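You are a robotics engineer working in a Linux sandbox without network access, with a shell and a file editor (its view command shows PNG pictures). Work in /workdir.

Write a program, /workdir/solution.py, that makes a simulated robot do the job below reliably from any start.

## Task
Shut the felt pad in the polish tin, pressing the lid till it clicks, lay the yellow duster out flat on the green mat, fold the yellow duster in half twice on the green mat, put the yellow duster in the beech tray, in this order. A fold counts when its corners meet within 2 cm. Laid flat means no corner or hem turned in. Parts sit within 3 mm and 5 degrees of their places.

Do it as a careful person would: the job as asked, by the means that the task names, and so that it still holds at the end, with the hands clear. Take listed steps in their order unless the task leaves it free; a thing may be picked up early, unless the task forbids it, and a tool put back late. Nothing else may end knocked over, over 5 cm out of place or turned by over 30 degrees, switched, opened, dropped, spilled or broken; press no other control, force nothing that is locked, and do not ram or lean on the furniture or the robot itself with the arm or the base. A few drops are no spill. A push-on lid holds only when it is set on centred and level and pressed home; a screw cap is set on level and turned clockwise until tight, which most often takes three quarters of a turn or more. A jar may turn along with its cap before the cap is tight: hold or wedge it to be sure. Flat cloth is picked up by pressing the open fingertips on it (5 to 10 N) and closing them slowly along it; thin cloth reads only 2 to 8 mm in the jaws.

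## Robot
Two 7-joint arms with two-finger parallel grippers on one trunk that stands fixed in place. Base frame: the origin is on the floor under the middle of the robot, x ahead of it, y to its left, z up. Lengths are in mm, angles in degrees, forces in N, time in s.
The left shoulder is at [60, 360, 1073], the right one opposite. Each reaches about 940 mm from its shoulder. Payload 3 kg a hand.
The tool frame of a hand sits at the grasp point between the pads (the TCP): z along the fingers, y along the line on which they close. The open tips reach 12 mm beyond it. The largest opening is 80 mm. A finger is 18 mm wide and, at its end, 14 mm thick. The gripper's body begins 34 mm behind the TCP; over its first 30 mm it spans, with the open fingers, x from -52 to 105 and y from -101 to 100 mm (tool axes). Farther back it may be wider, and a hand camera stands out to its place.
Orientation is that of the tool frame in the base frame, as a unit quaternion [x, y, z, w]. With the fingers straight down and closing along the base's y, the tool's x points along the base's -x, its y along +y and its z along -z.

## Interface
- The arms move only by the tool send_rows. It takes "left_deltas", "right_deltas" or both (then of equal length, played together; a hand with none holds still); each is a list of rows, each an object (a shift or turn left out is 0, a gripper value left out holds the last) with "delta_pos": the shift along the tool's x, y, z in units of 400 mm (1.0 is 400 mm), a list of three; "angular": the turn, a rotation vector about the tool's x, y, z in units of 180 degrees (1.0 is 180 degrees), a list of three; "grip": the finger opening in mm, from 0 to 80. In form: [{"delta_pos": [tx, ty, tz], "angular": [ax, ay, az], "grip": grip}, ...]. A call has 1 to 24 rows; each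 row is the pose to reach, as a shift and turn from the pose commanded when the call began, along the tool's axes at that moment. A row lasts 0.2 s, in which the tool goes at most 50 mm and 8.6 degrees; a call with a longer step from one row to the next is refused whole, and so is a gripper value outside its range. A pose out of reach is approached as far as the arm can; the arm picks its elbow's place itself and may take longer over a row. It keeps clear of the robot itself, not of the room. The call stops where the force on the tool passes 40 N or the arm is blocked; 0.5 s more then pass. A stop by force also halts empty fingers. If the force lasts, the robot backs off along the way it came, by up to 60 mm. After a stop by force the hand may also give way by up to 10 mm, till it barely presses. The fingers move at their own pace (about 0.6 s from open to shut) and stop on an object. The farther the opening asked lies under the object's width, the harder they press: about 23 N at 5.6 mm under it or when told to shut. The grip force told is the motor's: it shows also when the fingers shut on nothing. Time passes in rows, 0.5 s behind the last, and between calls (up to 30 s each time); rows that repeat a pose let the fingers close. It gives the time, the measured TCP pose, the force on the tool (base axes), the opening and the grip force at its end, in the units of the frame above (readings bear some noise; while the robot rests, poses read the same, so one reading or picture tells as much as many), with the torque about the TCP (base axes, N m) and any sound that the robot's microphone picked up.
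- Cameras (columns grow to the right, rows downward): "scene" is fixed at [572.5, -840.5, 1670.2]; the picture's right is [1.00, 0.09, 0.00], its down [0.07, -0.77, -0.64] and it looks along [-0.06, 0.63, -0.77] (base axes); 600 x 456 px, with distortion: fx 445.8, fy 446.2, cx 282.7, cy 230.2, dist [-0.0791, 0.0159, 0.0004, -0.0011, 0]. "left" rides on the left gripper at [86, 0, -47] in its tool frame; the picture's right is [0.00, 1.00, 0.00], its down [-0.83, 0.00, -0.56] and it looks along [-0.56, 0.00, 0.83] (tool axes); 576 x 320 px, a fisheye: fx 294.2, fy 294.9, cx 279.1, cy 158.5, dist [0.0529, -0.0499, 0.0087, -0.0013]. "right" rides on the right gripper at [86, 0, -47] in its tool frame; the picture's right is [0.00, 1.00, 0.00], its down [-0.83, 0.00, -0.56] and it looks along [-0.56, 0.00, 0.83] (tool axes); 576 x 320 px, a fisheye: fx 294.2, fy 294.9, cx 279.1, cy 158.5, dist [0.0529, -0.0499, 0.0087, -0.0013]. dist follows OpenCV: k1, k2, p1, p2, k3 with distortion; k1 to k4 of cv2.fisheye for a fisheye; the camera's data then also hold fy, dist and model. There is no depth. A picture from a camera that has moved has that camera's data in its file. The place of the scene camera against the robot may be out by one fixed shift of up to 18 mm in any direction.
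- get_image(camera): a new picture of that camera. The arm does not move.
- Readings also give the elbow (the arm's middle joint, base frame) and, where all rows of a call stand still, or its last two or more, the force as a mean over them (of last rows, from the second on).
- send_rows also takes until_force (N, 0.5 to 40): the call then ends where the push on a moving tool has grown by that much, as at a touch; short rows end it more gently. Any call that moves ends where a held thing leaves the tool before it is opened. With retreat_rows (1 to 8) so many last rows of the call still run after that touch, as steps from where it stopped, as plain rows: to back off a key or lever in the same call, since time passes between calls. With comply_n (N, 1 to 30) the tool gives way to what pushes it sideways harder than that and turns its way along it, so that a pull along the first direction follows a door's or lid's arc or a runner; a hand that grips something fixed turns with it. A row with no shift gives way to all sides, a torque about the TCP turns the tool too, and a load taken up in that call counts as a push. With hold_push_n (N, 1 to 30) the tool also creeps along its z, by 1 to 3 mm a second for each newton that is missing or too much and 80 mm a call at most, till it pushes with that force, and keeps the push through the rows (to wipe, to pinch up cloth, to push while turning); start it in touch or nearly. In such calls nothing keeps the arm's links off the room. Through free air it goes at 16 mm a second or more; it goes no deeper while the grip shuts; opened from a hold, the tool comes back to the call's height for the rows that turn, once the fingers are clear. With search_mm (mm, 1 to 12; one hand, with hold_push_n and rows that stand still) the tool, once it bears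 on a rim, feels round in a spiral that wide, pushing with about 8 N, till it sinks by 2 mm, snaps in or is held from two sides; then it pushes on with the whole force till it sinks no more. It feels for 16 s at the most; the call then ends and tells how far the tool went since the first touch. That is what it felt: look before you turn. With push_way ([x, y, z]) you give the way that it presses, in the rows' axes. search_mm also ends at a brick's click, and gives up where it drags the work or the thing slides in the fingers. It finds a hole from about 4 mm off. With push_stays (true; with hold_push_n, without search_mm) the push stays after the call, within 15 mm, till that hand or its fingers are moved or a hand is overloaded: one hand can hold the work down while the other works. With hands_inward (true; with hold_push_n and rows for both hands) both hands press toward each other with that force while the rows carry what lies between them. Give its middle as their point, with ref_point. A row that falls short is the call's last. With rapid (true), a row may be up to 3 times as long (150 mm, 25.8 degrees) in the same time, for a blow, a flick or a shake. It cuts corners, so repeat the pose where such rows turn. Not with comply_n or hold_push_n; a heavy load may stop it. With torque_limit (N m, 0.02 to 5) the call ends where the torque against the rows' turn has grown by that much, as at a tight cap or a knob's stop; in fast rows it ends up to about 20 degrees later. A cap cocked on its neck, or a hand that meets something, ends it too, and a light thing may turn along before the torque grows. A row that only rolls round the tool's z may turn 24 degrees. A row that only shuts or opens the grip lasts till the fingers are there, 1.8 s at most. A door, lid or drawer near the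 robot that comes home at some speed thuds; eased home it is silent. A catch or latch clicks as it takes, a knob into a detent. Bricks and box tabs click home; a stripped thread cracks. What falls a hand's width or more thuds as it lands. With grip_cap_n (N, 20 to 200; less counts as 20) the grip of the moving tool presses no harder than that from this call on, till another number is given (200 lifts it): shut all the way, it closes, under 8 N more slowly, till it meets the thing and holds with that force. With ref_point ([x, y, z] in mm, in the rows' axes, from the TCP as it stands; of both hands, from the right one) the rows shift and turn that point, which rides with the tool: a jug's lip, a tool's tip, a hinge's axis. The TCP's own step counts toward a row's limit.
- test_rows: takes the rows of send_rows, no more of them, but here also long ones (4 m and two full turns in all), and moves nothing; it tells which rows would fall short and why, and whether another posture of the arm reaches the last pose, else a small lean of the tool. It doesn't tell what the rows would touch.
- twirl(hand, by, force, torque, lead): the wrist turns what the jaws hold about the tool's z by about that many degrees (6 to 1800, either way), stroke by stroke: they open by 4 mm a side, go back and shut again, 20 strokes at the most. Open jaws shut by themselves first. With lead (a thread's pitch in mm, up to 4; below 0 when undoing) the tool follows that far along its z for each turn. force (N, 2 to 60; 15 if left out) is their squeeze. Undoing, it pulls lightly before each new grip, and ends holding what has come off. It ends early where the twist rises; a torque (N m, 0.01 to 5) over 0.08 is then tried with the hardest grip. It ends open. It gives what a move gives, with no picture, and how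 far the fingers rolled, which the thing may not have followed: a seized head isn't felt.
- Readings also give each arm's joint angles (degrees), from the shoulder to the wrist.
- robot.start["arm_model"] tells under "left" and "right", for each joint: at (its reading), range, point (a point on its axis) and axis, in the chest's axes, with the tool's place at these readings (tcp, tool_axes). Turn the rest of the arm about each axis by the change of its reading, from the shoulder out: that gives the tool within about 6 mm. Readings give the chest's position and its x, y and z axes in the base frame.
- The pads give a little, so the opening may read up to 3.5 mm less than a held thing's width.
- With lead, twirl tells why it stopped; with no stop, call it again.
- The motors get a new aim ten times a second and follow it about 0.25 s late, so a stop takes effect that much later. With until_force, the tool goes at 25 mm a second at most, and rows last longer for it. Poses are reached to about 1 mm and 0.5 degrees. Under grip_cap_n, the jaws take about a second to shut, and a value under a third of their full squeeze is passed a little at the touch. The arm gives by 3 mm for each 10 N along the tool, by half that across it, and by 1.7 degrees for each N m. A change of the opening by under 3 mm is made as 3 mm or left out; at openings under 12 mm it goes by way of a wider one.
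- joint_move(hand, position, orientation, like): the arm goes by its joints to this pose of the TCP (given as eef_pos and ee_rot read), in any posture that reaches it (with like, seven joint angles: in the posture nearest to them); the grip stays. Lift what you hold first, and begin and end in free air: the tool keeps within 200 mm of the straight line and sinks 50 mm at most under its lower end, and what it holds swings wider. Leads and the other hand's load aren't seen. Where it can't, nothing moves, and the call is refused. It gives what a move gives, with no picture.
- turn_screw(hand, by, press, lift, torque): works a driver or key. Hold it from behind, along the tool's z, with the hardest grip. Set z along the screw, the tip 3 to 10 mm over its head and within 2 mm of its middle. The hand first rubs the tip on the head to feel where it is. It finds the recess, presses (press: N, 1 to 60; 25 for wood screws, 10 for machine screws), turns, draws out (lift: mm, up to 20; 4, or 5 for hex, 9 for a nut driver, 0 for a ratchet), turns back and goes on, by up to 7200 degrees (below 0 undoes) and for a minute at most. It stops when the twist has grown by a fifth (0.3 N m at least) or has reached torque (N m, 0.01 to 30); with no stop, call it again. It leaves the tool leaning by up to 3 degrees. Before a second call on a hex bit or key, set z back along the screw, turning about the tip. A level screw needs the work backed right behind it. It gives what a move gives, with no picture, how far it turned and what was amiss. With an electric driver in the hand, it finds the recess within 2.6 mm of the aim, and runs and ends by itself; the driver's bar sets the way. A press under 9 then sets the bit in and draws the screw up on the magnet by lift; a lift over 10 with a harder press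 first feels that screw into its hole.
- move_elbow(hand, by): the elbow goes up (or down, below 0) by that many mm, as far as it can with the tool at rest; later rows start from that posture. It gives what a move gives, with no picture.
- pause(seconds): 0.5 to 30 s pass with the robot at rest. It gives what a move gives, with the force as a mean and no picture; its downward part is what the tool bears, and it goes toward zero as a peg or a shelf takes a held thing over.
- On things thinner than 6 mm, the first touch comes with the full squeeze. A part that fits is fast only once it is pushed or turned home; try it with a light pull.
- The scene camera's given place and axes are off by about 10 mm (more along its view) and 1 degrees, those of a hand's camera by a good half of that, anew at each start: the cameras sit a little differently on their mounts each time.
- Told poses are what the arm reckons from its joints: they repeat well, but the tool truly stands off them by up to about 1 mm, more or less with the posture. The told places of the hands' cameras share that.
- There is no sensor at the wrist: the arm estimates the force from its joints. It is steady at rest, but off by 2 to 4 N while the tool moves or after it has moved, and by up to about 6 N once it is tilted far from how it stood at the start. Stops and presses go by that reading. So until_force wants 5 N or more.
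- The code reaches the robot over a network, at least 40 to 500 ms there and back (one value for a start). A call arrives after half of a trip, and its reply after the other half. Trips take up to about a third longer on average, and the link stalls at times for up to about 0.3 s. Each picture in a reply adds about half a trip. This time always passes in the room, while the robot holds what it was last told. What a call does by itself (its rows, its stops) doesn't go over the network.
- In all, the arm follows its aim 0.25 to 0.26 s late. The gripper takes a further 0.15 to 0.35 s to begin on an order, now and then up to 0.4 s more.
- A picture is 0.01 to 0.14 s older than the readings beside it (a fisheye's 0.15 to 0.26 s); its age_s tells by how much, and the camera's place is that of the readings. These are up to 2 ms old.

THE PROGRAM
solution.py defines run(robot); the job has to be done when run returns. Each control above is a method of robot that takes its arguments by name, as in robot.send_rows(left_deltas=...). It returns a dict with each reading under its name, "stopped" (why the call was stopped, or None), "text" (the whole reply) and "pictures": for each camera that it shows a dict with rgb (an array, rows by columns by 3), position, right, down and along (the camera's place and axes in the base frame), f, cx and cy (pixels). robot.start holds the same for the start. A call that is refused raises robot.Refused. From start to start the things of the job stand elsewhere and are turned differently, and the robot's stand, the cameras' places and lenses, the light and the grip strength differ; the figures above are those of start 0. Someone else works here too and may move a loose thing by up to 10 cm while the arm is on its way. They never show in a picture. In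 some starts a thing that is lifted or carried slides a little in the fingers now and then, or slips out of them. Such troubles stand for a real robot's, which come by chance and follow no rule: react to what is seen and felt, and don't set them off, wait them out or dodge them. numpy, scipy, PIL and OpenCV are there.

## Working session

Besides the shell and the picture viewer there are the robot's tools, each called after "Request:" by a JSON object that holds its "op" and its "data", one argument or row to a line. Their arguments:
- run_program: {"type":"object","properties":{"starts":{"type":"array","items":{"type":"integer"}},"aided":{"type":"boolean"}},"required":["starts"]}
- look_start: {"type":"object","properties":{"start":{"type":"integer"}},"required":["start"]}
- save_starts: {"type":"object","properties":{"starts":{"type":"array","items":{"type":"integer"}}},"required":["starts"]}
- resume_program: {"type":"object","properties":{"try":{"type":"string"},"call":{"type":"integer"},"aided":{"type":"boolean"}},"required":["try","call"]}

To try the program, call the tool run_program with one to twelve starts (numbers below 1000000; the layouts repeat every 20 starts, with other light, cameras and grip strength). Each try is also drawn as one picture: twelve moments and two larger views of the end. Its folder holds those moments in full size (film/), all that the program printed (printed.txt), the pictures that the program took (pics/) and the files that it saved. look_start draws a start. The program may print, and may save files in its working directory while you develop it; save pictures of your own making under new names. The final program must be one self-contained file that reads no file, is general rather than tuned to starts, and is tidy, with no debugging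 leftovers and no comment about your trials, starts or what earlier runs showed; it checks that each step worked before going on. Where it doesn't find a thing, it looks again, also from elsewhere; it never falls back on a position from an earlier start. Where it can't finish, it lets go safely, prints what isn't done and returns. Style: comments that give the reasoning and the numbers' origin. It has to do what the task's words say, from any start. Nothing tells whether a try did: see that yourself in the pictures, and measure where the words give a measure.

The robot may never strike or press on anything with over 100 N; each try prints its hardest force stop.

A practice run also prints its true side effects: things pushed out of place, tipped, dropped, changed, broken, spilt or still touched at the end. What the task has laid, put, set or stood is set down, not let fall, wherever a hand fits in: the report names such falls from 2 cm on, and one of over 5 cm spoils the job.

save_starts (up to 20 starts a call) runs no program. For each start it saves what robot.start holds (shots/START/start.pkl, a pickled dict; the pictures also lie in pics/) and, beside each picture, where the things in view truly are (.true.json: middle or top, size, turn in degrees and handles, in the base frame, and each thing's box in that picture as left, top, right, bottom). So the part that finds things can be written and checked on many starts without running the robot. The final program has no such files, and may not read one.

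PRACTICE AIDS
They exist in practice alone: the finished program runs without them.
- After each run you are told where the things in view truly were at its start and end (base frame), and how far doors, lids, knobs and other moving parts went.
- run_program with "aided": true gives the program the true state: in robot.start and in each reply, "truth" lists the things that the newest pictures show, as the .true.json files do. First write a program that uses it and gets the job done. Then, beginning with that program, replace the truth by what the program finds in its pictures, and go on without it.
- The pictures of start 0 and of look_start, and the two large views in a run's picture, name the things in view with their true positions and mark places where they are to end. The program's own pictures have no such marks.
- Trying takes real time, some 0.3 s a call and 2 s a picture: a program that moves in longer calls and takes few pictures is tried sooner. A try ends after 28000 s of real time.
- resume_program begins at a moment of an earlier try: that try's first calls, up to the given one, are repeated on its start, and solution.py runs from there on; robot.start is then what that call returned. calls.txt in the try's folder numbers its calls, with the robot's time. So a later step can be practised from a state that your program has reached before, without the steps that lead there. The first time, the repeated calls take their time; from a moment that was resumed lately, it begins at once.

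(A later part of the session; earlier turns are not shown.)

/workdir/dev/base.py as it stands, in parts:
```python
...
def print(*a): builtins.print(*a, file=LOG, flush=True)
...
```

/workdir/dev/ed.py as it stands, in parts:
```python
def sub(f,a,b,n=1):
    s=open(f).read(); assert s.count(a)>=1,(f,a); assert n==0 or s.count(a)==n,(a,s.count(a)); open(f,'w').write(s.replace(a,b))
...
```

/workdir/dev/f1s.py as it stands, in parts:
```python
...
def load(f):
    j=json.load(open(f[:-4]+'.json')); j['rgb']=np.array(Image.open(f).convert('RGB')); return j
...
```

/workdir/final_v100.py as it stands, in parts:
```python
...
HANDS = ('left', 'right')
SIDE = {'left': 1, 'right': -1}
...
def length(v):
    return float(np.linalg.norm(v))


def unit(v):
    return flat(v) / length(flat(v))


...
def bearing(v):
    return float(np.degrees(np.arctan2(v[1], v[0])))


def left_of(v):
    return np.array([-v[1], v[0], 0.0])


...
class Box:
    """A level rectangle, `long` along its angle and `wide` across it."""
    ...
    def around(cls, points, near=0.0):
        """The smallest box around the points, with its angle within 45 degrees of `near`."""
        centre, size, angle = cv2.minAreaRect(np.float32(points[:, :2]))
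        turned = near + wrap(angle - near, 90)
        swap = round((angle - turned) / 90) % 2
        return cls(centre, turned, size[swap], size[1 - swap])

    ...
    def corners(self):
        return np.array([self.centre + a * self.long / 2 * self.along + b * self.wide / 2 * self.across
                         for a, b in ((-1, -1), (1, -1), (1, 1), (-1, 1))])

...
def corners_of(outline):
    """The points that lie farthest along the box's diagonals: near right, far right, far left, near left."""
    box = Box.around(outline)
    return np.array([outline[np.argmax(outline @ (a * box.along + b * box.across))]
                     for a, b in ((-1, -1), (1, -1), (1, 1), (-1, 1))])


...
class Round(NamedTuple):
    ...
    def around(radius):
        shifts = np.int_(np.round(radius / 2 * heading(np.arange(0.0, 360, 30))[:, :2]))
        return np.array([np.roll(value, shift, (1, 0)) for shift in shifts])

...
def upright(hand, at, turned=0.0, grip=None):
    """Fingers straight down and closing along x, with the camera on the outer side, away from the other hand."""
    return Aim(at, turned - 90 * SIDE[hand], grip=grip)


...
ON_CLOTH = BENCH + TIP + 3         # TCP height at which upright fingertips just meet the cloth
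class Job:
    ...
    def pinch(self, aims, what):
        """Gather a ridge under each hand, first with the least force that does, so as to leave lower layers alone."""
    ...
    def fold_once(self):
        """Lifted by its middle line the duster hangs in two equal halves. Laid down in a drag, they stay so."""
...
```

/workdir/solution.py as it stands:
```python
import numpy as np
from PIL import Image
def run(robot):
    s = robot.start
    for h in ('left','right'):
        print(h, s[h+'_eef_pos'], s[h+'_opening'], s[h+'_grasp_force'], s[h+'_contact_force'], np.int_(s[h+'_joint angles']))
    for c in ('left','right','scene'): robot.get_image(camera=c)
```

```bash
cd /workdir && grep -n "def " fin/d_job.py && sed -n '/def fold_once/,/def fold_again/p' fin/d_job.py | head -150
```

```text
16:def plan_grasp(place, grasp, lean, others, tray, yaw_now, spare):
31:def tray_at(x, y, angle):
35:def right_of(tray, limit):
41:def plan_tray_route(tray, ends, tin):
55:def is_flat(outline, leeway):
64:def is_even(outline, half):
73:def upright(hand, at, turned=0.0, grip=None):
78:def other(hand):
88:    def __init__(self, robot):
98:    def look(self, hand):
104:    def view(self, hand, aim):
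111:    def stand_aside(self, hand, place):
116:    def search(self, what, hand, aims, finder):
124:    def overhead(self, place, yaw, pitch=20):
129:    def survey(self):
150:    def see_tray(self):
155:    def see_board(self):
159:    def see_duster(self, near, high=2.0):
166:            def finder(picture):
178:    def seek(self, name):
185:    def grasp_at(self, key, place, grasp, lean, spare=12):
189:    def travel(self, aim):
194:    def close_look(self, aim):
199:    def approach(self, name, grasp, target=None):
220:    def take(self, name, target):
234:    def holds(self):
237:    def bring(self, name, aim):
243:    def release(self):
248:    def set_down(self, aim):
254:    def free_right_hand(self):
261:    def draw_closer(self, key):
276:    def start_over(self):
282:    def persist(self, step, tidy, tries=4):
293:    def put_pad_in_tin(self):
300:    def try_pad(self):
315:    def shut_tin(self):
319:    def try_lid(self):
343:    def carry_tin(self, place):
344:        def step():
350:    def slide_tray(self, route):
352:        def on_wall(tray, high=23):
355:        def step():
371:    def plan_tray_moves(self, home, tin):
385:    def make_room(self):
412:    def put_back(self):
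420:    def push_board(self):
436:    def land(self, aims):
444:    def press(self, hands, force, *stages, step=25.0, grips=(None,) * 3):
455:    def slide(self, hand, start, *ends):
462:    def pinch(self, aims, what):
473:    def spread(self):
478:    def hem_aim(self, hand, x, y, high, roll, grip):
485:    def hook(self, ys, layers):
492:        def stage(x, z, opening=76, grip=None, roll=20):
528:    def turn_duster(self, hand, turn, x, high):
537:    def take_hems(self, loose, high):
544:        def ends():
574:    def fetch_duster(self):
607:    def lay_flat(self):
622:    def along_hem(self, x, high, roll=0):
627:    def lay_hem(self, side, *way):
637:    def open_pleat(self, strip):
648:    def lay_again(self, still_pleated):
672:    def smooth(self):
693:    def fold_once(self):
703:        def stage(x, high, grip=0):
715:    def fold_twice(self):
723:        def stage(x, high, roll, grip=0):
735:    def put_in_tray(self):
743:        def stage(x, y, high, roll=0, grip=0):
762:    def let_go(self):
775:def run(robot):
    def fold_once(self):
        """Lifted by its middle line the duster hangs in two equal halves. Laid down in a drag, they stay so."""
        corners = corners_of(self.outline)
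        # The half that ends on top comes out 8 mm longer unless the pinch is 4 mm beyond the middle.
        middles = {'left': corners[2:].mean(axis=0) + 4 * X, 'right': corners[:2].mean(axis=0) + 4 * X}
        way = unit(middles['left'] - middles['right'])
        self.pinch({hand: upright(hand, middle - 22 * SIDE[hand] * way + (ON_CLOTH - 1) * Z, bearing(way) - 90, 44)
                    for hand, middle in middles.items()}, 'the middle of the duster')
        half = length(middles['left'] - middles['right']) / 2 - 22

        def stage(x, high, grip=0):
            return {hand: upright(hand, self.lane + [x, half * SIDE[hand], BENCH + high], grip=grip) for hand in HANDS}

        far = next(x for x in range(175, 0, -5) if all(spare_reach(*item) > 8 for item in stage(x, 175).items()))
        self.arms.move(stage((corners.mean(axis=0) - self.lane)[0], 190), stage(far, 175), step=25, within=10)
        if min(map(self.arms.opening, HANDS)) < 0.8:
            raise Unfinished('the duster slipped from a hand')
        self.arms.move(stage(80, 132), stage(-45, 35), stage(-75, 20), step=20, within=10)
        self.arms.move(stage(-80, 22, 30), stage(-85, 30, 30), stage(-90, 70, 30), step=10, within=10)
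        if not is_even(self.see_duster(self.lane, 4), CLOTH / 2 + 1):
            raise Unfinished('the corners of the first fold do not meet')

    def fold_twice(self):
        """Turn the half-folded duster end on to the robot, hook both layers of its near end and carry them over."""
        self.turn_duster('left', 90, Box.around(self.outline).centre[0], 4)
        ys, jut = self.take_hems('left', 4)
        _, far_folded, far_open, _ = corners_of(self.outline)
        far = (far_open[0] + far_folded[0]) / 2
        skew = far_open[1] - 10 - ys['left']           # the loose corners stand 10 mm out from the left hand's line

        def stage(x, high, roll, grip=0):
            return {hand: self.hem_aim(hand, x, y + 2.5 * SIDE[hand] + skew, high, roll, grip) for hand, y in ys.items()}

        # The fingers roll over with the hems, which then end 17 mm beyond the TCP and as much again as they jutted out.
        end = far - 17 - jut
        self.arms.move(stage(far - 160, 120, 0), stage(far - 90, 100, -10),
                       stage(end - 8, 55, -20), stage(end, 30, -20), step=20, within=2)
        self.arms.move(stage(end + 7, 32, -20, 20), stage(end + 22, 45, -20, 30), stage(end + 35, 90, -15, 30), step=10, within=10)
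        # The outer layer's way round the others makes an even packet 5 mm longer than half the duster.
        if not is_even(self.see_duster(np.array([far - CLOTH / 4, self.hem_line, 0]), 6), CLOTH / 2 + 5):
            raise Unfinished('the corners of the second fold do not meet')

    def put_in_tray(self):
        """Hook the packet by both ends of its four hems, so that no corner can droop, and lay it into the tray in a drag."""
        self.turn_duster('right', 180, self.edge + 130, 6)
        over, self.tray_way_home = self.tray_moves
        self.slide_tray(over)
        ys, _ = self.take_hems('right', 6)
        tray, middle = self.tray, Box.around(self.outline).centre[1]

        def stage(x, y, high, roll=0, grip=0):
            """The middle of the hems at x and y, and so high above the bench."""
            return {hand: self.hem_aim(hand, x, y + ys[hand] - middle + 1.5 * SIDE[hand], high, roll, grip) for hand in HANDS}

        x, y, _ = tray.centre
        self.arms.move(stage(self.edge + 100, middle, 160), stage(self.edge + 130, middle, 210), stage(x + 95, y, 210), step=20, within=10)
        if min(map(self.arms.opening, HANDS)) < 1:
            raise Unfinished('the duster slipped from a hand')
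        # The fold touches down just inside the far wall. The slope is gentle enough to keep the layers taut.
        self.arms.move(stage(x + 95, y, 162), stage(x + 62, y, 140), stage(x + 16, y, 95, 10),
                       stage(x - 25, y, 50, 20), stage(x - 47, y, 30, 20), step=12, within=10)
        self.arms.move(stage(x - 52, y, 34, 20, 24), stage(x - 62, y, 50, 20, 34), stage(x - 55, y, 80, 10, 34), step=10, within=10)
        self.arms.move(stage(x + 40, y + 40, 160, 0, 34), step=20, within=20)
        packet = Box.around(self.see_duster(tray.centre, TRAY_FLOOR + 6))
        if max(abs(packet.long - CLOTH / 2), abs(packet.wide - CLOTH / 2)) > 28 or max(map(tray.gap, packet.corners())) > 0:
            raise Unfinished('the duster does not lie folded within the tray')

    # ------------------------------------------------------------ ending

    def let_go(self):
        """Set down what is held, cloth included, and clear the hands."""
        if self.held:
            self.free_right_hand()
        holding = [hand for hand in HANDS if 0.8 < self.arms.opening(hand) < 10]
        if holding:
            self.arms.move({hand: self.arms.pose(hand).shifted(-max(0, self.arms.pose(hand).at[2] - BENCH - 45) * Z)
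                            for hand in holding}, step=15, within=20)
        self.arms.grip(HANDS, 40)
        for hand in HANDS:
            self.arms.rise(hand, BENCH + 140)


def run(robot):
    job = Job(robot)
    steps = [('find the mat', job.survey), ('put the pad in the tin', job.put_pad_in_tin), ('shut the tin', job.shut_tin),
             ('clear the mat', job.make_room), ('lay the duster flat', job.lay_flat), ('fold it once', job.fold_once),
             ('fold it again', job.fold_twice), ('put it in the tray', job.put_in_tray),
             ('put back what was moved aside', job.put_back)]
    for index, (_, step) in enumerate(steps):
        try:
            step()
        except (Unfinished, robot.Refused) as trouble:
            print(f'Stopped: {trouble}. Not done: ' + ', '.join(name for name, _ in steps[index:]) + '.')
            try:
                job.let_go()
                job.put_back()
            except (Unfinished, robot.Refused) as trouble:
                print(f'Could not tidy up: {trouble}.')
            return
    print('Done.')
```

```bash
cd /workdir && cat dev/f1.sh; cat /tmp/k1.py; cat dev/lr.py; cat dev/mk.sh; cat dev/ed.py
```

```text
# sh dev/f1.sh TASKFILE : build a solution that resumes from the flat duster
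cd /workdir; sh dev/mk.sh fin/a_head.py fin/b_robot.py fin/c_vision.py fin/d_job.py dev/shim.py dev/var.py
python - "$1" <<'P'
import sys
open('solution.py','a').write(f"\nSTATES = pickle.loads({open('dev/f1.pk','rb').read()!r})\n"+open(sys.argv[1]).read())
P
def TASK(job):
    corners = corners_of(job.outline)
    middles = {'left': corners[2:].mean(axis=0) + 4 * X, 'right': corners[:2].mean(axis=0) + 4 * X}
    way = unit(middles['left'] - middles['right'])
    for k in range(3):
        aims = {hand: upright(hand, middle - 22 * SIDE[hand] * way + (ON_CLOTH - 1) * Z, bearing(way) - 90, 44) for hand, middle in middles.items()}
        if k == 0:
            job.land(aims); job.look('left'); job.look('right')
        job.pinch(aims, 'x')
        print([job.arms.opening(h) for h in HANDS])
        job.look('left'); job.look('right')
        job.spread()
"""python dev/lr.py RUNDIR... : the hand pictures of resumed tries (shim pickles), cropped, one row a try"""
import sys,glob,pickle,numpy as np,cv2
from PIL import Image
rows=[]
for d in sys.argv[1:]:
    T=[]
    for f in sorted(glob.glob(f'/workdir/runs/{d}*/p??_*.pkl')):
        im=pickle.load(open(f,'rb'))[0]['rgb'][60:,180:380].copy(); cv2.putText(im,d[:3]+' '+f.split('/')[-1][:3],(2,14),0,0.5,(255,0,0),1); T.append(im)
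    while len(T)%8: T.append(T[0]*0)
    rows+=[np.hstack(T[k:k+8]) for k in range(0,len(T),8)]
Image.fromarray(np.vstack(rows)).save('/workdir/viz/a.png')
#!/bin/bash
cd /workdir; cat "$@" > solution.py; python3 -m py_compile solution.py
def sub(f,a,b,n=1):
    s=open(f).read(); assert s.count(a)>=1,(f,a); assert n==0 or s.count(a)==n,(a,s.count(a)); open(f,'w').write(s.replace(a,b))
A_='/workdir/fin/a_head.py'; B='/workdir/fin/b_robot.py'; V='/workdir/fin/c_vision.py'; J='/workdir/fin/d_job.py'
```

```bash
cd /workdir && sed -n 1,125p fin/d_job.py; sed -n 430,692p fin/d_job.py
```

```text
# ---------------------------------------------------------------- planning

class Grasp(NamedTuple):
    """How a round thing is taken: height of the TCP above the bench, jaw opening before, grip force."""
    high: float
    opening: float
    force: float


# The pad is held by its upper edge so that it hangs into the tin while the tips stay above the rim.
# The lid is held with the tips 4 mm above its skirt's edge.
GRASPS = {'pad': Grasp(22.5, 56, 20), 'lid': Grasp(16, 74, 40), 'tin': Grasp(34, 74, 40)}
CARRY = BENCH + 78                 # a held pad passes 15 mm over the tin's rim, and has not far to fall


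def plan_grasp(place, grasp, lean, others, tray, yaw_now, spare):
    """The reachable aim at a round thing that keeps fingers and palm clearest of its neighbours, or None."""
    fingers = [(x, side * (grasp.opening / 2 + y), TIP) for x in (-9, 9) for y in (0, FINGER) for side in (-1, 1)]
    palm = [(x, y, -34) for x in (-52, 0, 52, 105) for y in (-100, -50, 0, 50, 100)]
    choices = []
    for yaw in bearing(place - shoulder('right')) + np.arange(20, 201, 10):      # within the last joint's range
        aim = Aim(place + (BENCH + grasp.high) * Z, yaw, pitch=lean)
        if spare_reach('right', aim) > spare:
            room = min(min([max(tray.gap(p), p[2] - BENCH - TRAY_HIGH)] +
                           [max(length(flat(p) - other) - LID_RADIUS, p[2] - BENCH - high) for other, high in others])
                       for p in aim.at + aim.turn().apply(fingers + palm))
            choices.append((abs(yaw - yaw_now) / 100 - min(room, 8), aim))
    return min(choices, key=lambda choice: choice[0], default=(None, None))[1]


def tray_at(x, y, angle):
    return Box((x, y), angle, TRAY_SIDE, TRAY_SIDE)


def right_of(tray, limit):
    """Poses of the tray that lie just to the right of y = limit."""
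    return [tray_at(tray.centre[0] + forward, limit - tray_at(0, 0, angle).corners()[:, 1].max(), angle)
            for angle in (tray.angle, tray.angle / 2, 0) for forward in range(-30, 201, 10)]


def plan_tray_route(tray, ends, tin):
    """The stops of the shortest way, straight or round a corner, to slide the tray past the tin to one of the ends, or None."""
    routes = []
    for end in ends:
        for route in ([end], [tray_at(end.centre[0], tray.centre[1], end.angle), end],
                      [tray_at(tray.centre[0], end.centre[1], tray.angle), end]):
            legs = list(zip([tray] + route, route))
            gap = min(a.toward(b, share).gap(tin) - LID_RADIUS for a, b in legs for share in np.linspace(0.1, 1, 10))
            cost = sum(length(b.centre - a.centre) + abs(b.angle - a.angle) + 30 for a, b in legs)
            if gap > 8:
                routes.append((cost + 20 * max(0, 20 - gap), route))
    return min(routes, key=lambda route: route[0], default=(None, None))[1]


def is_flat(outline, leeway):
    """With 3 mm of leeway the duster is taut and square. Even with 9 mm, a hem turned in by 15 mm shortens a side too much."""
    corners = corners_of(outline)
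    sides = np.linalg.norm(corners - np.roll(corners, 1, axis=0), axis=1)
    diagonals = np.linalg.norm(corners[:2] - corners[2:], axis=1)
    return sides.min() > CLOTH - 4 - leeway and diagonals.min() > CLOTH * 2 ** 0.5 - 2 - leeway \
        and np.ptp(diagonals) < 5 + leeway and area(outline) > 0.95 * CLOTH ** 2


def is_even(outline, half):
    """Whether the corners of a fold meet. A side whose ends miss by 20 mm is 10 mm longer than `half`.

    A ripple left by a pinch shortens a side without parting its corners; only a second crease takes as much as 25 mm."""
    box = Box.around(outline)
    along, across = np.array([box.along, box.across]) @ (outline - box.centre).T
    return all(-25 < np.ptp(along[side * across > box.wide / 2 - 30]) - half < 10 for side in (-1, 1))


def upright(hand, at, turned=0.0, grip=None):
    """Fingers straight down and closing along x, with the camera on the outer side, away from the other hand."""
    return Aim(at, turned - 90 * SIDE[hand], grip=grip)


def other(hand):
    return HANDS[hand == 'left']


# ---------------------------------------------------------------- the job

ON_CLOTH = BENCH + TIP + 3         # TCP height at which upright fingertips just meet the cloth


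class Job:
    def __init__(self, robot):
        self.arms = Arms(robot)
        self.white, self.mount = {}, dict.fromkeys(HANDS, np.zeros(6))
        self.mat = self.edge = self.tray = self.lane = self.hem_line = self.outline = None
        self.places = {}           # where the pad, the lid and the tin were last seen
        self.held = self.width = None      # the aim at which the round thing in the right hand was taken, and its reading
        self.tray_moves, self.tray_way_home, self.tin_home = [], [], None

    # ------------------------------------------------------------ looking

    def look(self, hand):
        shot = self.arms.shot(hand)
        if hand not in self.white:
            self.white[hand] = bench_white(shot['rgb'])
        return Picture(shot, self.white[hand], self.mount[hand])

    def view(self, hand, aim):
        """A picture from the aim, or from as near to it as the arm gets."""
        aim = within_reach(hand, aim)
        self.stand_aside(other(hand), aim.at)
        self.arms.fly(hand, aim, 10)
        return self.look(hand)

    def stand_aside(self, hand, place):
        """Keep a hand out of the way, and out of the picture, of the other one when that goes to the place."""
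        if SIDE[hand] * (self.arms.pose(hand).at - place)[1] < 370:
            self.arms.fly(hand, Aim(np.array([480, place[1] + 400 * SIDE[hand], BENCH + 270]), -60 * SIDE[hand]), 20)

    def search(self, what, hand, aims, finder):
        """Look from one place after another until the finder has the thing."""
        for aim in aims:
            found = finder(self.view(hand, aim))
            if found is not None:
                return found
        raise Unfinished(f'{what} is nowhere to be seen')

    def overhead(self, place, yaw, pitch=20):
        """From 370 mm up and pitched by 20 degrees, a camera sees 195 mm to either side of the TCP past the fingers."""
            self.arms.move({'left': start.shifted(90 * Z)}, {'left': start})
            self.arms.move({'left': end}, step=10)
            self.arms.move({'left': end.shifted(-10 * board.across)}, {'left': end.shifted(100 * Z - 10 * board.across)})

    # ------------------------------------------------------------ handling cloth

    def land(self, aims):
        """Set the fingertips on the cloth."""
        for hand in set(HANDS) - set(aims):
            self.stand_aside(hand, aims[other(hand)].at)
        self.arms.move({hand: aim.shifted(110 * Z) for hand, aim in aims.items()},
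                       {hand: aim.shifted(30 * Z) for hand, aim in aims.items()}, within=2)
        self.arms.move(aims, step=10, within=5)

    def press(self, hands, force, *stages, step=25.0, grips=(None,) * 3):
        """Press with that force: first on the spot, through the given openings, then along the level stages."""
        poses = {hand: self.arms.pose(hand) for hand in hands}
        rows = [{hand: pose._replace(grip=grip) for hand, pose in poses.items()} for grip in grips]
        level = [{hand: aim._replace(at=flat(aim.at) + poses[hand].at[2] * Z) for hand, aim in stage.items()} for stage in stages]
        if level:
            rows += self.arms.rows(level, step, 7.5)
        # If the push overshoots and ends the call, what is left undone shows in the jaws or in the next picture.
        if not self.arms.play(rows[:24], hold_push_n=force) and len(rows) > 24:
            self.press(hands, force, stages[-1], step=step, grips=(None,))

    def slide(self, hand, start, *ends):
        """Two fingertips pressed on the cloth drag it along, and turn it, without creasing it."""
        self.land({hand: start})
        for end in ends:
            self.press([hand], 5, {hand: end})
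        self.arms.lift([hand], 60)

    def pinch(self, aims, what):
        """Gather a ridge under each hand, first with the least force that does, so as to leave lower layers alone."""
        for force in (5, 7, 7, 8):
            self.land(aims)
            self.press(HANDS, force, grips=(None, None, None, 0))
            self.arms.play([{hand: self.arms.pose(hand).shifted(2 * Z)._replace(grip=0) for hand in HANDS}] * 2)
            if min(map(self.arms.opening, HANDS)) > 1:
                return
            self.spread()
        raise Unfinished(f'{what} could not be pinched')

    def spread(self):
        """Opening under pressure flattens the pinched ridges."""
        self.press(HANDS, 6, grips=(0,) * 6 + (46, 46))
        self.arms.lift(HANDS, 50)

    def hem_aim(self, hand, x, y, high, roll, grip):
        """A hand that holds hems beside the other one; a positive roll points its fingers away from the robot.

        The wrists lean apart by 20 degrees in all for the hands to fit side by side; the more cramped one leans less."""
        lean = 10.2 + SIDE[hand] * (1.8 - np.clip(self.hem_line / 10, -4, 4))
        return upright(hand, np.array([x, y, BENCH + high]), grip=grip)._replace(roll=roll * SIDE[hand], pitch=-lean)

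    def hook(self, ys, layers):
        """Lift all layers by their hems, which jut out over the bench's edge; a pinch from above gets the top one only.

        The fingers lean by 20 degrees toward the bench, as far as the arms go so near the trunk. The outer
        one dips under the overhang, comes up along the edge, and stays put while the inner one shuts on it.
        It rises as soon as it meets the hems, since they stick to its pad and would be bent under by a level push.
        Returns 0 if all layers came along. If not, they are laid back, and it returns how much farther they should jut out."""
        def stage(x, z, opening=76, grip=None, roll=20):
            """The outer fingertip x inside the edge and z above the bench."""
            aims = {}
            for hand, y in ys.items():
                aim = self.hem_aim(hand, self.edge + x, y, z, roll, opening if grip is None else grip)
                aims[hand] = aim.shifted(aim.turn().apply([0, SIDE[hand] * opening / 2, -TIP]))
            return aims

        # The elbows swing out while the hands are well apart, and once more when they have come together.
        for place in ([170, 150, 260], [125, 40, 220]):
            for hand, y in ys.items():
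                ready = upright(hand, np.array([self.edge, y, BENCH]) + place * np.array([1, SIDE[hand], 1]))
                self.arms.fly(hand, ready, 20)
                self.arms.swing(hand, ready)
        self.arms.move(stage(45, 70))
        self.arms.move(stage(-29, 25), stage(-29, -15), step=20, within=1)
        self.arms.move(stage(-10, -15), step=4, within=5)
        self.arms.move(stage(-2.5, -5), stage(3, 4), stage(9, 11), step=3, within=5)
        self.arms.play([stage(9, 11, opening) for opening in np.linspace(76, 13, 12)] + [stage(9, 11, 4, 0)] * 3, grip_cap_n=40)
        self.arms.grip(HANDS, 0)
        lifting = [stage(9, 11, 4, 0), stage(28, 48, 4, 0), stage(92, 100, 4, 0, 10)]
        # A layer reads a little over 1 mm; a drooping hem that stands crosswise between the pads reads 13 mm.
        crosswise = max(map(self.arms.opening, ys)) > 9
        if min(map(self.arms.opening, ys)) > 0.9 * layers and not crosswise:
            self.arms.move(*lifting, step=12, within=10)
            # One layer that is doubled reads like two, but the missed one then still lies at the edge, in view of
            # the lifted hands. The short packet of four layers hangs across that view.
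            if layers > 2 or all(self.look(hand).shows('yellow', plane([self.edge + 12, y], 12, BENCH + 3, 2.0)).mean() < 0.15
                                 for hand, y in ys.items()):
                return 0
            self.arms.move(*lifting[::-1], step=12, within=5)
        self.arms.play([stage(9, 11, opening) for opening in np.linspace(13, 76, 12)])
        self.arms.move(stage(-20, 11), step=6, within=10)
        self.arms.move(stage(-20, 50), stage(45, 90), stage(110, 130, roll=0), within=10)
        return -4 if crosswise else 3

    def turn_duster(self, hand, turn, x, high):
        """Turn the folded duster anticlockwise where it has most room, then slide it to x on the line for hooking."""
        box, goal = Box.around(self.outline, -turn), np.array([x, self.hem_line, 0])
        pivot = np.array([box.centre[0], self.lane[1] - 8, 0])
        ahead = turn - 90                      # a half turn is shared between both ends of the wrist's range
        start = upright(hand, box.centre + (ON_CLOTH + high - 3) * Z, box.angle + ahead, 80 if box.long > 200 else 60)
        self.slide(hand, start, start._replace(at=pivot), upright(hand, pivot, ahead), upright(hand, goal, ahead))
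        self.see_duster(goal, high)

    def take_hems(self, loose, high):
        """Draw the folded duster over the bench's near edge and hook it. Its loose corners are on the side `loose`.

        The hands hold 18 mm inside those corners, and as near the other side as leaves them room, 105 mm apart.
        Returns the hands' y, and how far it jutted out."""
        asides = {hand: SIDE[hand] * (58 if hand == loose else 47) for hand in HANDS}

        def ends():
            box = Box.around(self.outline)
            rim = self.outline - box.centre
            line = (rim @ box.along)[abs(rim @ box.across - asides[loose]) < 8]
            return box, line.min(), line.max()

        _, near, far = ends()
        span, slides, overhang = far - near, 0, FINGER         # hems that jut out much farther than that droop
        for _ in range(10):
            # A hem that droops looks shorter from above than it is; the far end then tells the truth.
            box, near, far = ends()
            jut = self.edge - box.centre[0] - min(near, far - span)
            # Slack in the cloth swallows small slides, so each further one has more leeway.
            if abs(jut - overhang) < 2 + slides and abs(box.centre[1] - self.hem_line) < 15 and abs(box.angle) < 2 + slides / 2:
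                ys = {hand: box.centre[1] + aside for hand, aside in asides.items()}
                farther = self.hook(ys, 2 if span > 0.75 * CLOTH else 4)
                if not farther:
                    return ys, jut
                place, overhang, slides = box.centre, np.clip(overhang + farther, 10, 22), 0
            else:
                # Pulled by its leading part, the cloth stays taut and its layers together.
                lead = np.sign(jut - overhang) * max(0, box.long / 2 - 95)
                start = upright('left', box.centre + lead * box.along + (ON_CLOTH + high - 3) * Z, box.angle, 80 if box.long > 200 else 60)
                place, slides = np.array([box.centre[0] + jut - overhang, self.hem_line, 0]), slides + 1
                self.slide('left', start, upright('left', place + lead * X))
            self.see_duster(place, high)
        raise Unfinished('all layers of the duster could not be hooked')

    # ------------------------------------------------------------ the duster

    def fetch_duster(self):
        """The duster lies in a Z-shaped pleat along the board. Drag it onto the mat and turn it across the lane."""
        board = self.see_board()
        strip = Box.around(self.see_duster(board.centre + 50 * Y, BOARD_HIGH + 2))
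        # Both fingertips, 47 mm from the TCP, are to bear on the board, and on the pleat where it has three layers.
        spots = [(abs(along) + 3 * abs(across - 12), strip.centre + along * strip.along + across * strip.across)
                 for along in range(-110, 111, 5) for across in range(-15, 21, 5)]
        spots = [(cost + 20 * max(0, 10 + max(board.gap(spot + end * strip.along) for end in (-47, 47))), spot) for cost, spot in spots]
        spot = min(spots, key=lambda choice: choice[0])[1]
        self.land({'left': upright('left', spot + (ON_CLOTH + BOARD_HIGH + 1) * Z, strip.angle, 80)})
        brink = upright('left', spot - (BOARD[1] / 2 + 22 + (spot - board.centre) @ board.across) * board.across, board.angle)
        self.press(['left'], 5, {'left': brink})
        self.arms.move({'left': brink.shifted((ON_CLOTH + 2) * Z)}, step=5, within=5)
        self.press(['left'], 5, {'left': brink.shifted(-60 * board.across)})
        self.press(['left'], 5, {'left': upright('left', self.lane + [(spot - strip.centre) @ strip.along, -30, 0])})
        self.arms.lift(['left'], 60)
        strip = Box.around(self.see_duster(self.lane, 6))
        if self.mat.gap(strip.centre) > -60:
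            raise Unfinished('the duster did not come off the board')
        self.push_board()

        # The pleat's upper hem faces left. A quarter turn makes it face away from the robot, with the lower
        # hem, which runs 9.5 degrees off the outline, square to the lane at the mat's near side.
        goal = self.lane - 140 * X
        for attempt in range(3):
            if attempt and length(strip.centre - goal) < 10 and abs(strip.angle + 99.5) < 3:
                break
            halfway = [] if attempt else [upright('left', self.lane, (strip.angle - 99.5) / 2).shifted(-12 * X)]
            self.slide('left', upright('left', strip.centre + 12 * strip.across + (ON_CLOTH + 1) * Z, strip.angle, 80),
                       *halfway, upright('left', goal + 12 * X, -99.5))
            strip = Box.around(self.see_duster(goal, 6), -100)
        return strip

    def lay_flat(self):
        strip = self.fetch_duster()
        for attempt in range(5):
            try:
                if attempt:
                    self.lay_again(attempt == 1 and area(self.outline) < 0.7 * CLOTH ** 2)
                else:
                    self.open_pleat(strip)
            except Stopped as trouble:
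                print(f'Going on from how the duster lies: {trouble}.')
                self.let_go()
            if self.smooth():
                return
        raise Unfinished('the duster does not lie flat')

    def along_hem(self, x, high, roll=0):
        """Both hands on a hem that runs across the lane, x beyond its middle. They hold 30 mm inside the corners, with 4 mm of slack."""
        return {hand: upright(hand, self.lane + [x, 120 * SIDE[hand], ON_CLOTH + high], grip=0)._replace(roll=roll * SIDE[hand])
                for hand in HANDS}

    def lay_hem(self, side, *way):
        """Carry the hem along the way and lay it on the mat's far (1) or near (-1) side.

        The fingers come down pointing outward, and the hem with them, so that it does not land under the cloth.
        They straighten as they sink, which keeps the low end of the palm 14 mm over the bench."""
        self.arms.move(*way, self.along_hem(67 * side, 80, 25 * side), self.along_hem(114 * side, 35, 32 * side), step=30, within=10)
        self.arms.move(self.along_hem(113 * side, 24, 32 * side), self.along_hem(111 * side, 10, 24 * side),
                       self.along_hem(109 * side, 8), step=8, turn=5, within=8)
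        self.spread()

    def open_pleat(self, strip):
        """Pinch the top layer 30 mm inside both ends of its hem, and carry that hem over in an arc."""
        # Places on the pleat are measured from the end of its lower hem, along that hem and across it.
        origin = strip.centre - 125 * strip.along - 51 * strip.across
        along, across = heading(strip.angle + 9.5), heading(strip.angle + 99.5)
        aims = {hand: upright(hand, origin + s * along + t * across + (ON_CLOTH + 1) * Z, bearing(across), 38)
                for hand, (s, t) in zip(HANDS, ((-8, 36), (232, 24)))}
        self.pinch(aims, 'the top layer of the duster')
        self.lay_hem(1, {hand: aim.shifted(29 * X - 4 * Y + 74 * Z)._replace(grip=0) for hand, aim in aims.items()},
                     self.along_hem(-18, 115, 10))

    def lay_again(self, still_pleated):
        """What is turned in or pleated falls open when the duster hangs from the two corners of a hem that lies free."""
        corners = corners_of(self.outline)
        if still_pleated:
            # Only the right hand pinches over three layers. If it got them all, the left hem is the free one.
            side, left, right = -1, 2, 3
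        else:
            # A corner that is turned in lies nearest to the middle; the hem across from it is taken.
            worst = np.argmin(np.linalg.norm(corners - Box.around(self.outline).centre, axis=1))
            side, left, right = (1, 2, 1) if worst in (0, 3) else (-1, 3, 0)
        hem = unit(corners[left] - corners[right])
        aims = {hand: upright(hand, corners[end] + 29 * (side * left_of(hem) - SIDE[hand] * hem) + ON_CLOTH * Z, bearing(hem) - 90, 38)
                for hand, end in zip(HANDS, (left, right))}
        if still_pleated:          # turned any other way, the left hand would gather the fold beside it too
            aims['left'] = self.along_hem(105, 0)['left']._replace(grip=38)
        self.pinch(aims, 'a hem of the duster')
        # 265 mm of cloth hang from the hands, so it has to touch down that far from where the hem will land.
        start = next(x for x in range(170, 0, -5) if all(spare_reach(*item) > 8 for item in self.along_hem(-x * side, 285).items()))
        self.arms.move({hand: aim.shifted(200 * Z)._replace(grip=0) for hand, aim in aims.items()},
                       self.along_hem(0, 320), self.along_hem(-start * side, 285), step=20, within=10)
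        self.arms.rest(2)          # until it has stopped swinging
        self.arms.move(self.along_hem((12 - start) * side, 255), self.along_hem(-60 * side, 205), step=10, within=10)
        self.lay_hem(side, self.along_hem(10 * side, 150, 10 * side))

    def smooth(self):
        """Shut fingertips draw opposite corners to their places on the mat, one diagonal after the other.

        They aim 4 mm too far, and slip by that once the diagonal is taut. Returns whether the duster lies flat;
        what is turned in is only dragged along."""
        square = Box(self.lane, 0, CLOTH + 6, CLOTH + 6).corners()
        for stroke in range(9):
            outline = self.see_duster(self.lane)
            corners, blunt = corners_of(outline), blunt_corners(outline)
            if not blunt and is_flat(outline, np.clip(stroke + 1, 3, 9)) and max(map(self.mat.gap, corners)) < -2:
                return True
            # Ripples take up to a fifth of the area, and a stroke along each diagonal draws most of them out.
            if area(outline) < (0.7 if stroke < 2 else 0.9) * CLOTH ** 2 or blunt and stroke > 2 or stroke == 8:
                return False
            ends = {'left': 3, 'right': 1} if stroke % 2 else {'left': 2, 'right': 0}
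            way = unit(corners[ends['left']] - corners[ends['right']])
            aims = {hand: upright(hand, corners[end] - 32 * SIDE[hand] * way + ON_CLOTH * Z, grip=0) for hand, end in ends.items()}
            self.land(aims)
            self.press(HANDS, 5, {hand: aims[hand].shifted(square[end] - corners[end]) for hand, end in ends.items()}, step=4)
            self.arms.lift(HANDS, 60)
```

```bash
cd /workdir && cat dev/var.py; cat dev/shim.py; cat dev/st.py; cat dev/st2.py; grep -n "def corners_of" -A22 fin/*.py
```

```text
def _boxed(v): return Box(v[1]['centre'], v[1]['angle'], v[1]['long'], v[1]['wide']) if isinstance(v, tuple) else [_boxed(x) for x in v] if isinstance(v, list) else v
def _resumed(robot):
    global SPY
    SPY = Spy(robot); job = Job(SPY)
    state = STATES[min(STATES, key=lambda t: abs(t - robot.start['time']))]
    for k, v in state.items(): setattr(job, k, _boxed(v))
    if job.hem_line is None and job.lane is not None: job.hem_line = np.clip(20, job.lane[1] - 25, min(job.lane[1] + 85, job.mat.centre[1] + 115))
    try: TASK(job)
    except Unfinished as trouble: print('Unfinished:', trouble)
run = _resumed

# ---- development shim: records pictures, truth and calls
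import pickle, builtins, sys, traceback
_LOG = open('log.txt', 'w')
def log(*a): builtins.print(*a, file=_LOG, flush=True)
np.set_printoptions(precision=1, suppress=True, linewidth=170)
def _where():
    fs = [f for f in traceback.extract_stack()[:-2] if f.filename.endswith('solution.py') or 'solution' in f.filename]
    return [f.name for f in fs if f.name not in ('run', '_run', 'shot', 'look', 'play', 'move', 'feel', 'grip', 'lift', 'call', '<module>', 'attempt', 'persist', 'view', 'search', 'step', 'finder', '<lambda>', '<listcomp>', '<dictcomp>', '<genexpr>', '_move', '_play', '_survey')]
def _plain(v): return ('Box', v.__dict__) if isinstance(v, Box) else [_plain(x) for x in v] if isinstance(v, list) else v
class Spy:
    def __init__(s, r): s.r, s.start, s.Refused, s.n, s.k, s.truth = r, r.start, r.Refused, 0, 0, {}; s.note(r.start)
    def note(s, out):
        for t in out.get('truth') or []: s.truth[t['name'] + ('T' if 'top' in t else '')] = t
    def __getattr__(s, name):
        def call(**kw):
            out = getattr(s.r, name)(**kw); s.k += 1; s.note(out); w = _where()
            if name == 'get_image':
                s.n += 1; tag = '-'.join(w[-2:]) or 'x'
                pickle.dump((out['pictures'][kw['camera']], out.get('truth')), open(f'p{s.n:02d}_{tag}.pkl', 'wb'))
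                d = s.truth.get('yellow duster')
                try: pickle.dump({k: _plain(v) for k, v in JOB.__dict__.items() if k not in ('arms', 'held') and not callable(v)}, open(f's{s.n:02d}.pk', 'wb'))
                except Exception as e: log('nostate', e)
                log(f'#{s.k} PIC p{s.n:02d}_{tag}', kw['camera'], d and (np.int_(d['own_corners']).tolist(), d['lies_open'], d['top_z']))
            elif name == 'send_rows':
                hs = [h for h in HANDS if h + '_deltas' in kw]
                log(f"#{s.k} t={out['time']} {'/'.join(w[-2:])} n={len(kw[hs[0] + '_deltas'])}", {k: v for k, v in kw.items() if 'deltas' not in k} or '',
                    *[f"{h[0]} {out[h + '_eef_pos']} F{np.int_(np.round(out[h + '_contact_force'])).tolist()} o{out[h + '_opening']}" + (f" q{np.int_(out[h + '_joint angles']).tolist()}") for h in hs],
                    out['stopped'] or '', out.get('heard') or '', [l[:150] for l in out['text'].split('\n') if 'reach' in l or 'short' in l] or '')
            elif name == 'joint_move': log(f"#{s.k} joint_move", kw['hand'], np.int_(out[kw['hand'] + '_joint angles']).tolist())
            return out
        return call
_init = Job.__init__
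def _keep(self, robot):
    global JOB
    JOB = self; _init(self, robot)
Job.__init__ = _keep
_run = run
def run(robot):
    global SPY
    SPY = Spy(robot); _run(SPY)
"""python dev/st.py RUN ... : outlines of the flat and the half-folded duster -> dev/st.pk"""
import sys,glob,json,os,cv2,pickle,numpy as np
from PIL import Image
from multiprocessing import Pool
exec(open('/workdir/final_v100.py').read())
def load(f):
    j=json.load(open(f[:-4]+'.json')); j['rgb']=np.array(Image.open(f).convert('RGB')); return j
def one(d):
    try:
        fs=[f for f in sorted(glob.glob(d+'/pics/*.png')) if not os.path.basename(f).startswith('000')]
        hand=lambda f:f[:-4].split('_')[-1]
        white={hand(f):bench_white(load(f)['rgb']) for f in fs[:2]}
        pics=[(hand(f),Picture(load(f),white[hand(f)],np.zeros(6))) for f in fs[:12]]
        mount,mat,miss=calibrate(pics,find_mat([p for _,p in pics[:2]],550*X,450))
        last=None; n=0
        for k in range(28,len(fs)):
            f=fs[k]; j=load(f)
            if j['position'][2]<1050: continue
            p=Picture(j,white[hand(f)],mount[hand(f)])
            o=find_duster(p,mat.centre,3)
            if o is None: continue
            A=area(o)/CLOTH**2
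            if A>0.7: last=o; n+=1
            elif last is not None and area(last)>0.94*CLOTH**2 and A<0.6:
                t=np.uint8(np.clip(np.nan_to_num(p.colour(plane(Box.around(o).centre,175,BENCH+4,1.0)[:350,:350]))*1.3,0,255))
                return d,(mat.centre,last,o,n,t)
    except Exception as e: print(d,e)
    return d,None
if __name__=='__main__':
    S=pickle.load(open('/workdir/dev/st.pk','rb')) if os.path.exists('/workdir/dev/st.pk') else {}
    ds=[d for r in sys.argv[1:] for d in sorted(glob.glob(f'/workdir/runs/{r}_start*')) if d not in S]
    S.update({d:v for d,v in Pool(2).map(one,ds) if v}); pickle.dump(S,open('/workdir/dev/st.pk','wb')); print(len(S))
import pickle,sys,numpy as np
exec(open('/workdir/final_v100.py').read())
S=pickle.load(open('/workdir/dev/st.pk','rb')); R=[]
for d,(m,fl,o,n,t) in S.items():
    if sys.argv[1:] and d.split('/')[-1][:3] not in sys.argv[1:]: continue
    c=corners_of(fl); dg=np.linalg.norm(c[:2]-c[2:],axis=1); b=Box.around(o)
    al,ac=np.array([b.along,b.across])@(o-b.centre).T
    w=[np.ptp(al[s*ac>b.wide/2-30]) for s in (-1,1)]
    lo=np.ptp(ac[al>b.long/2-35]); lf=np.ptp(ac[al<-b.long/2+35])
    R.append((int(round(m[1]/50)*50),int(round((m[0]-38)/50)*50+38),d[-3:],n,round(dg[0]-dg[1]),round(lo),round(lf),round(w[0]),round(w[1])))
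print('y x start looks shear open_len fold_len w_right w_left')
for r in sorted(R): print(*r)
fin/c_vision.py:220:def corners_of(outline):
fin/c_vision.py-221-    """The points that lie farthest along the box's diagonals: near right, far right, far left, near left."""
fin/c_vision.py-222-    box = Box.around(outline)
fin/c_vision.py-223-    return np.array([outline[np.argmax(outline @ (a * box.along + b * box.across))]
fin/c_vision.py-224-                     for a, b in ((-1, -1), (1, -1), (1, 1), (-1, 1))])
fin/c_vision.py-225-
fin/c_vision.py-226-
fin/c_vision.py-227-def blunt_corners(outline):
fin/c_vision.py-228-    """Which corners are turned in. 8 mm from its tip a right angle is 16 mm wide, and blur adds up to 7 mm."""
fin/c_vision.py-229-    corners = corners_of(outline)
fin/c_vision.py-230-    ways = [unit(corner - corners.mean(axis=0)) for corner in corners]
fin/c_vision.py-231-    return [index for index, (corner, way) in enumerate(zip(corners, ways))
fin/c_vision.py-232-            if np.ptp(outline[(corner - outline) @ way < 8] @ left_of(way)) > 27]
fin/c_vision.py-233-
fin/c_vision.py-234-
fin/c_vision.py-235-class Ring(NamedTuple):
fin/c_vision.py-236-    """An outline of a round thing: an upright wall from `foot` to `top` above the bench, across which `channel` falls."""
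fin/c_vision.py-237-    radius: float
fin/c_vision.py-238-    foot: float
fin/c_vision.py-239-    top: float
fin/c_vision.py-240-    channel: np.ndarray
fin/c_vision.py-241-    near_only: bool = False        # only the side toward the camera shows it
fin/c_vision.py-242-
```

```bash
cd /workdir && python - <<'P'
exec(open('/workdir/dev/ed.py').read())
sub(J,'''        # The half that ends on top comes out 8 mm longer unless the pinch is 4 mm beyond the middle.
        middles = {'left': corners[2:].mean(axis=0) + 4 * X, 'right': corners[:2].mean(axis=0) + 4 * X}
        way = unit(middles['left'] - middles['right'])
        self.pinch({hand: upright(hand, middle - 22 * SIDE[hand] * way + (ON_CLOTH - 1) * Z, bearing(way) - 90, 44)
                    for hand, middle in middles.items()}, 'the middle of the duster')
        half = length(middles['left'] - middles['right']) / 2 - 22
''','''        # The half that ends on top comes out 8 mm longer unless the pinch is 4 mm beyond the middle.
        centre, way = corners.mean(axis=0) + 4 * X, unit(corners[2:].mean(axis=0) - corners[:2].mean(axis=0))
        # The side hems may bow, so they are measured on that line. The pinches stay within 16 mm of them,
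        # since a longer free end of the ridge can buckle inward and tuck the fold.
        line = ((self.outline - centre) @ way)[abs((self.outline - centre) @ left_of(way)) < 20]
        spots = {hand: line[line * SIDE[hand] > 0].mean() - 16 * SIDE[hand] for hand in HANDS}
        self.pinch({hand: upright(hand, centre + spot * way + (ON_CLOTH - 1) * Z, bearing(way) - 90, 44)
                    for hand, spot in spots.items()}, 'the middle of the duster')
        half = (spots['left'] - spots['right']) / 2
''')
P
cat > /tmp/k2.py <<'P'
def TASK(job):
    try: job.fold_once()
    finally:
        o=job.outline; b=Box.around(o); al,ac=np.array([b.along,b.across])@(o-b.centre).T
        print([round(np.ptp(al[s*ac>b.wide/2-30])) for s in (-1,1)], round(np.ptp(ac[al>b.long/2-35])), round(np.ptp(ac[al<-b.long/2+35])), b.centre-job.lane, b.angle, b.long, b.wide)
P
sh dev/f1.sh /tmp/k2.py; python - <<'P'
import pickle,numpy as np
exec(open('/workdir/final_v100.py').read())
S=pickle.load(open('/workdir/dev/f1.pk','rb'))
for t,s in S.items():
    o=s['outline']; corners=corners_of(o)
    centre, way = corners.mean(axis=0) + 4 * X, unit(corners[2:].mean(axis=0) - corners[:2].mean(axis=0))
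    line = ((o - centre) @ way)[abs((o - centre) @ left_of(way)) < 20]
    print(t,len(o),len(line),[round(line[line * SIDE[hand] > 0].mean(),1) for hand in HANDS], length(corners[2:].mean(axis=0) - corners[:2].mean(axis=0))/2)
P
```

```text
291.9 815 54 [np.float64(147.4), np.float64(-158.7)] 153.375
346.5 813 54 [np.float64(147.4), np.float64(-157.9)] 153.77240690383954
349.3 815 54 [np.float64(147.8), np.float64(-159.7)] 153.02251672548064
271.6 815 54 [np.float64(148.7), np.float64(-158.0)] 153.02251672548064
300.8 812 52 [np.float64(147.0), np.float64(-158.6)] 153.01654322327374
298.9 813 53 [np.float64(145.5), np.float64(-158.5)] 153.00045955813334
```

Request:
{"op": "resume_program", "data": {
  "try": "102_start397",
  "call": 194
}}

```text
start 397: the program ran to its end; ended at 379 s after 13 calls; force stops 0; side effects: none; picture: runs/106_start397/film.png
truly, at the start (base frame, mm): polish tin middle [813.0, -56.0, 760.0], turned 125.0 degrees; felt pad middle [731.0, -190.0, 749.0], turned -73.0 degrees; red tin lid middle [673.0, -357.0, 748.0], turned 119.0 degrees; yellow duster middle [567.0, 391.0, 764.0], its own corners [[447.0, 329.0, 761.0], [397.0, 391.0, 761.0], [690.0, 456.0, 773.0], [740.0, 387.0, 761.0]], 38% lying open; green mat top [588.0, 100.0, 740.0], turned -90.0 degrees; beech tray top [522.0, -141.0, 746.0], turned -108.0 degrees; polished walnut board middle [573.0, 358.0, 750.0], turned -75.0 degrees; beech tray middle [522.0, -141.0, 753.0], turned -108.0 degrees; raised ash panel middle [613.0, 585.0, 808.0], turned -90.0 degrees; oak end rail middle [468.0, 560.0, 750.0], turned -91.0 degrees; raised ash panel middle [683.0, 585.0, 808.0], turned -90.0 degrees; oak double grooved rail middle [468.0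, 630.0, 750.0], turned -88.0 degrees
truly, at the end (base frame, mm): polish tin middle [818.0, -54.0, 760.0], turned 124.0 degrees; red tin lid middle [818.0, -54.0, 778.0], turned 125.0 degrees; yellow duster middle [579.0, 73.0, 743.0], its own corners [[645.0, 242.0, 741.0], [648.0, 219.0, 743.0], [636.0, -91.0, 741.0], [667.0, -66.0, 741.0]], 53% lying open; green mat top [588.0, 100.0, 740.0], turned -90.0 degrees; beech tray top [523.0, -237.0, 746.0], turned -90.0 degrees; beech tray middle [523.0, -237.0, 753.0], turned -90.0 degrees
[160, 150] 330 319 [-7.9  1.1  0. ] 2.2906100749969482 160.311767578125 330.4556884765625
```

Request:
{"op": "resume_program", "data": {
  "try": "102_start389",
  "call": 200
}}

```text
start 389: the program ran to its end; ended at 319 s after 14 calls; force stops 0; side effects: none; picture: runs/107_start389/film.png
truly, at the start (base frame, mm): polish tin middle [825.0, -203.0, 760.0], turned 124.0 degrees; felt pad middle [878.0, -327.0, 749.0], turned 42.0 degrees; red tin lid middle [808.0, -504.0, 748.0], turned -78.0 degrees; yellow duster middle [567.0, 180.0, 759.0], its own corners [[451.0, 122.0, 741.0], [397.0, 184.0, 741.0], [690.0, 242.0, 772.0], [739.0, 171.0, 761.0]], 37% lying open; green mat top [588.0, -100.0, 740.0], turned -90.0 degrees; beech tray top [521.0, -360.0, 746.0], turned -72.0 degrees; beech tray middle [521.0, -360.0, 753.0], turned -72.0 degrees; polished walnut board middle [701.0, 149.0, 750.0], turned -95.0 degrees; raised ash panel middle [613.0, 385.0, 808.0], turned -90.0 degrees; raised ash panel middle [683.0, 385.0, 808.0], turned -90.0 degrees; oak end rail middle [468.0, 360.0, 750.0], turned -91.0 degrees
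truly, at the end (base frame, mm): polish tin middle [824.0, -202.0, 760.0], turned 124.0 degrees; felt pad middle [824.0, -202.0, 770.0], turned 42.0 degrees; red tin lid middle [824.0, -202.0, 778.0], turned -75.0 degrees; yellow duster middle [573.0, -123.0, 743.0], its own corners [[643.0, 36.0, 741.0], [646.0, 35.0, 745.0], [646.0, -277.0, 744.0], [644.0, -273.0, 742.0]], 51% lying open; green mat top [588.0, -100.0, 740.0], turned -90.0 degrees; beech tray top [520.0, -434.0, 746.0], turned -90.0 degrees; raised ash panel middle [613.0, 385.0, 808.0], turned -90.0 degrees; oak end rail middle [468.0, 360.0, 750.0], turned -91.0 degrees; oak double grooved rail middle [468.0, 430.0, 750.0], turned -88.0 degrees; raised ash panel middle [683.0, 385.0, 808.0], turned -90.0 degrees; oak end rail middle [468.0, 500.0, 750.0], turned -85.0 degrees; polished walnut board middle [701.0, 149.0, 750.0], turned -95.0 degrees
[155, 152] 311 314 [-14.1   3.4   0. ] -0.8769073486328125 161.5525360107422 317.2817077636719
```

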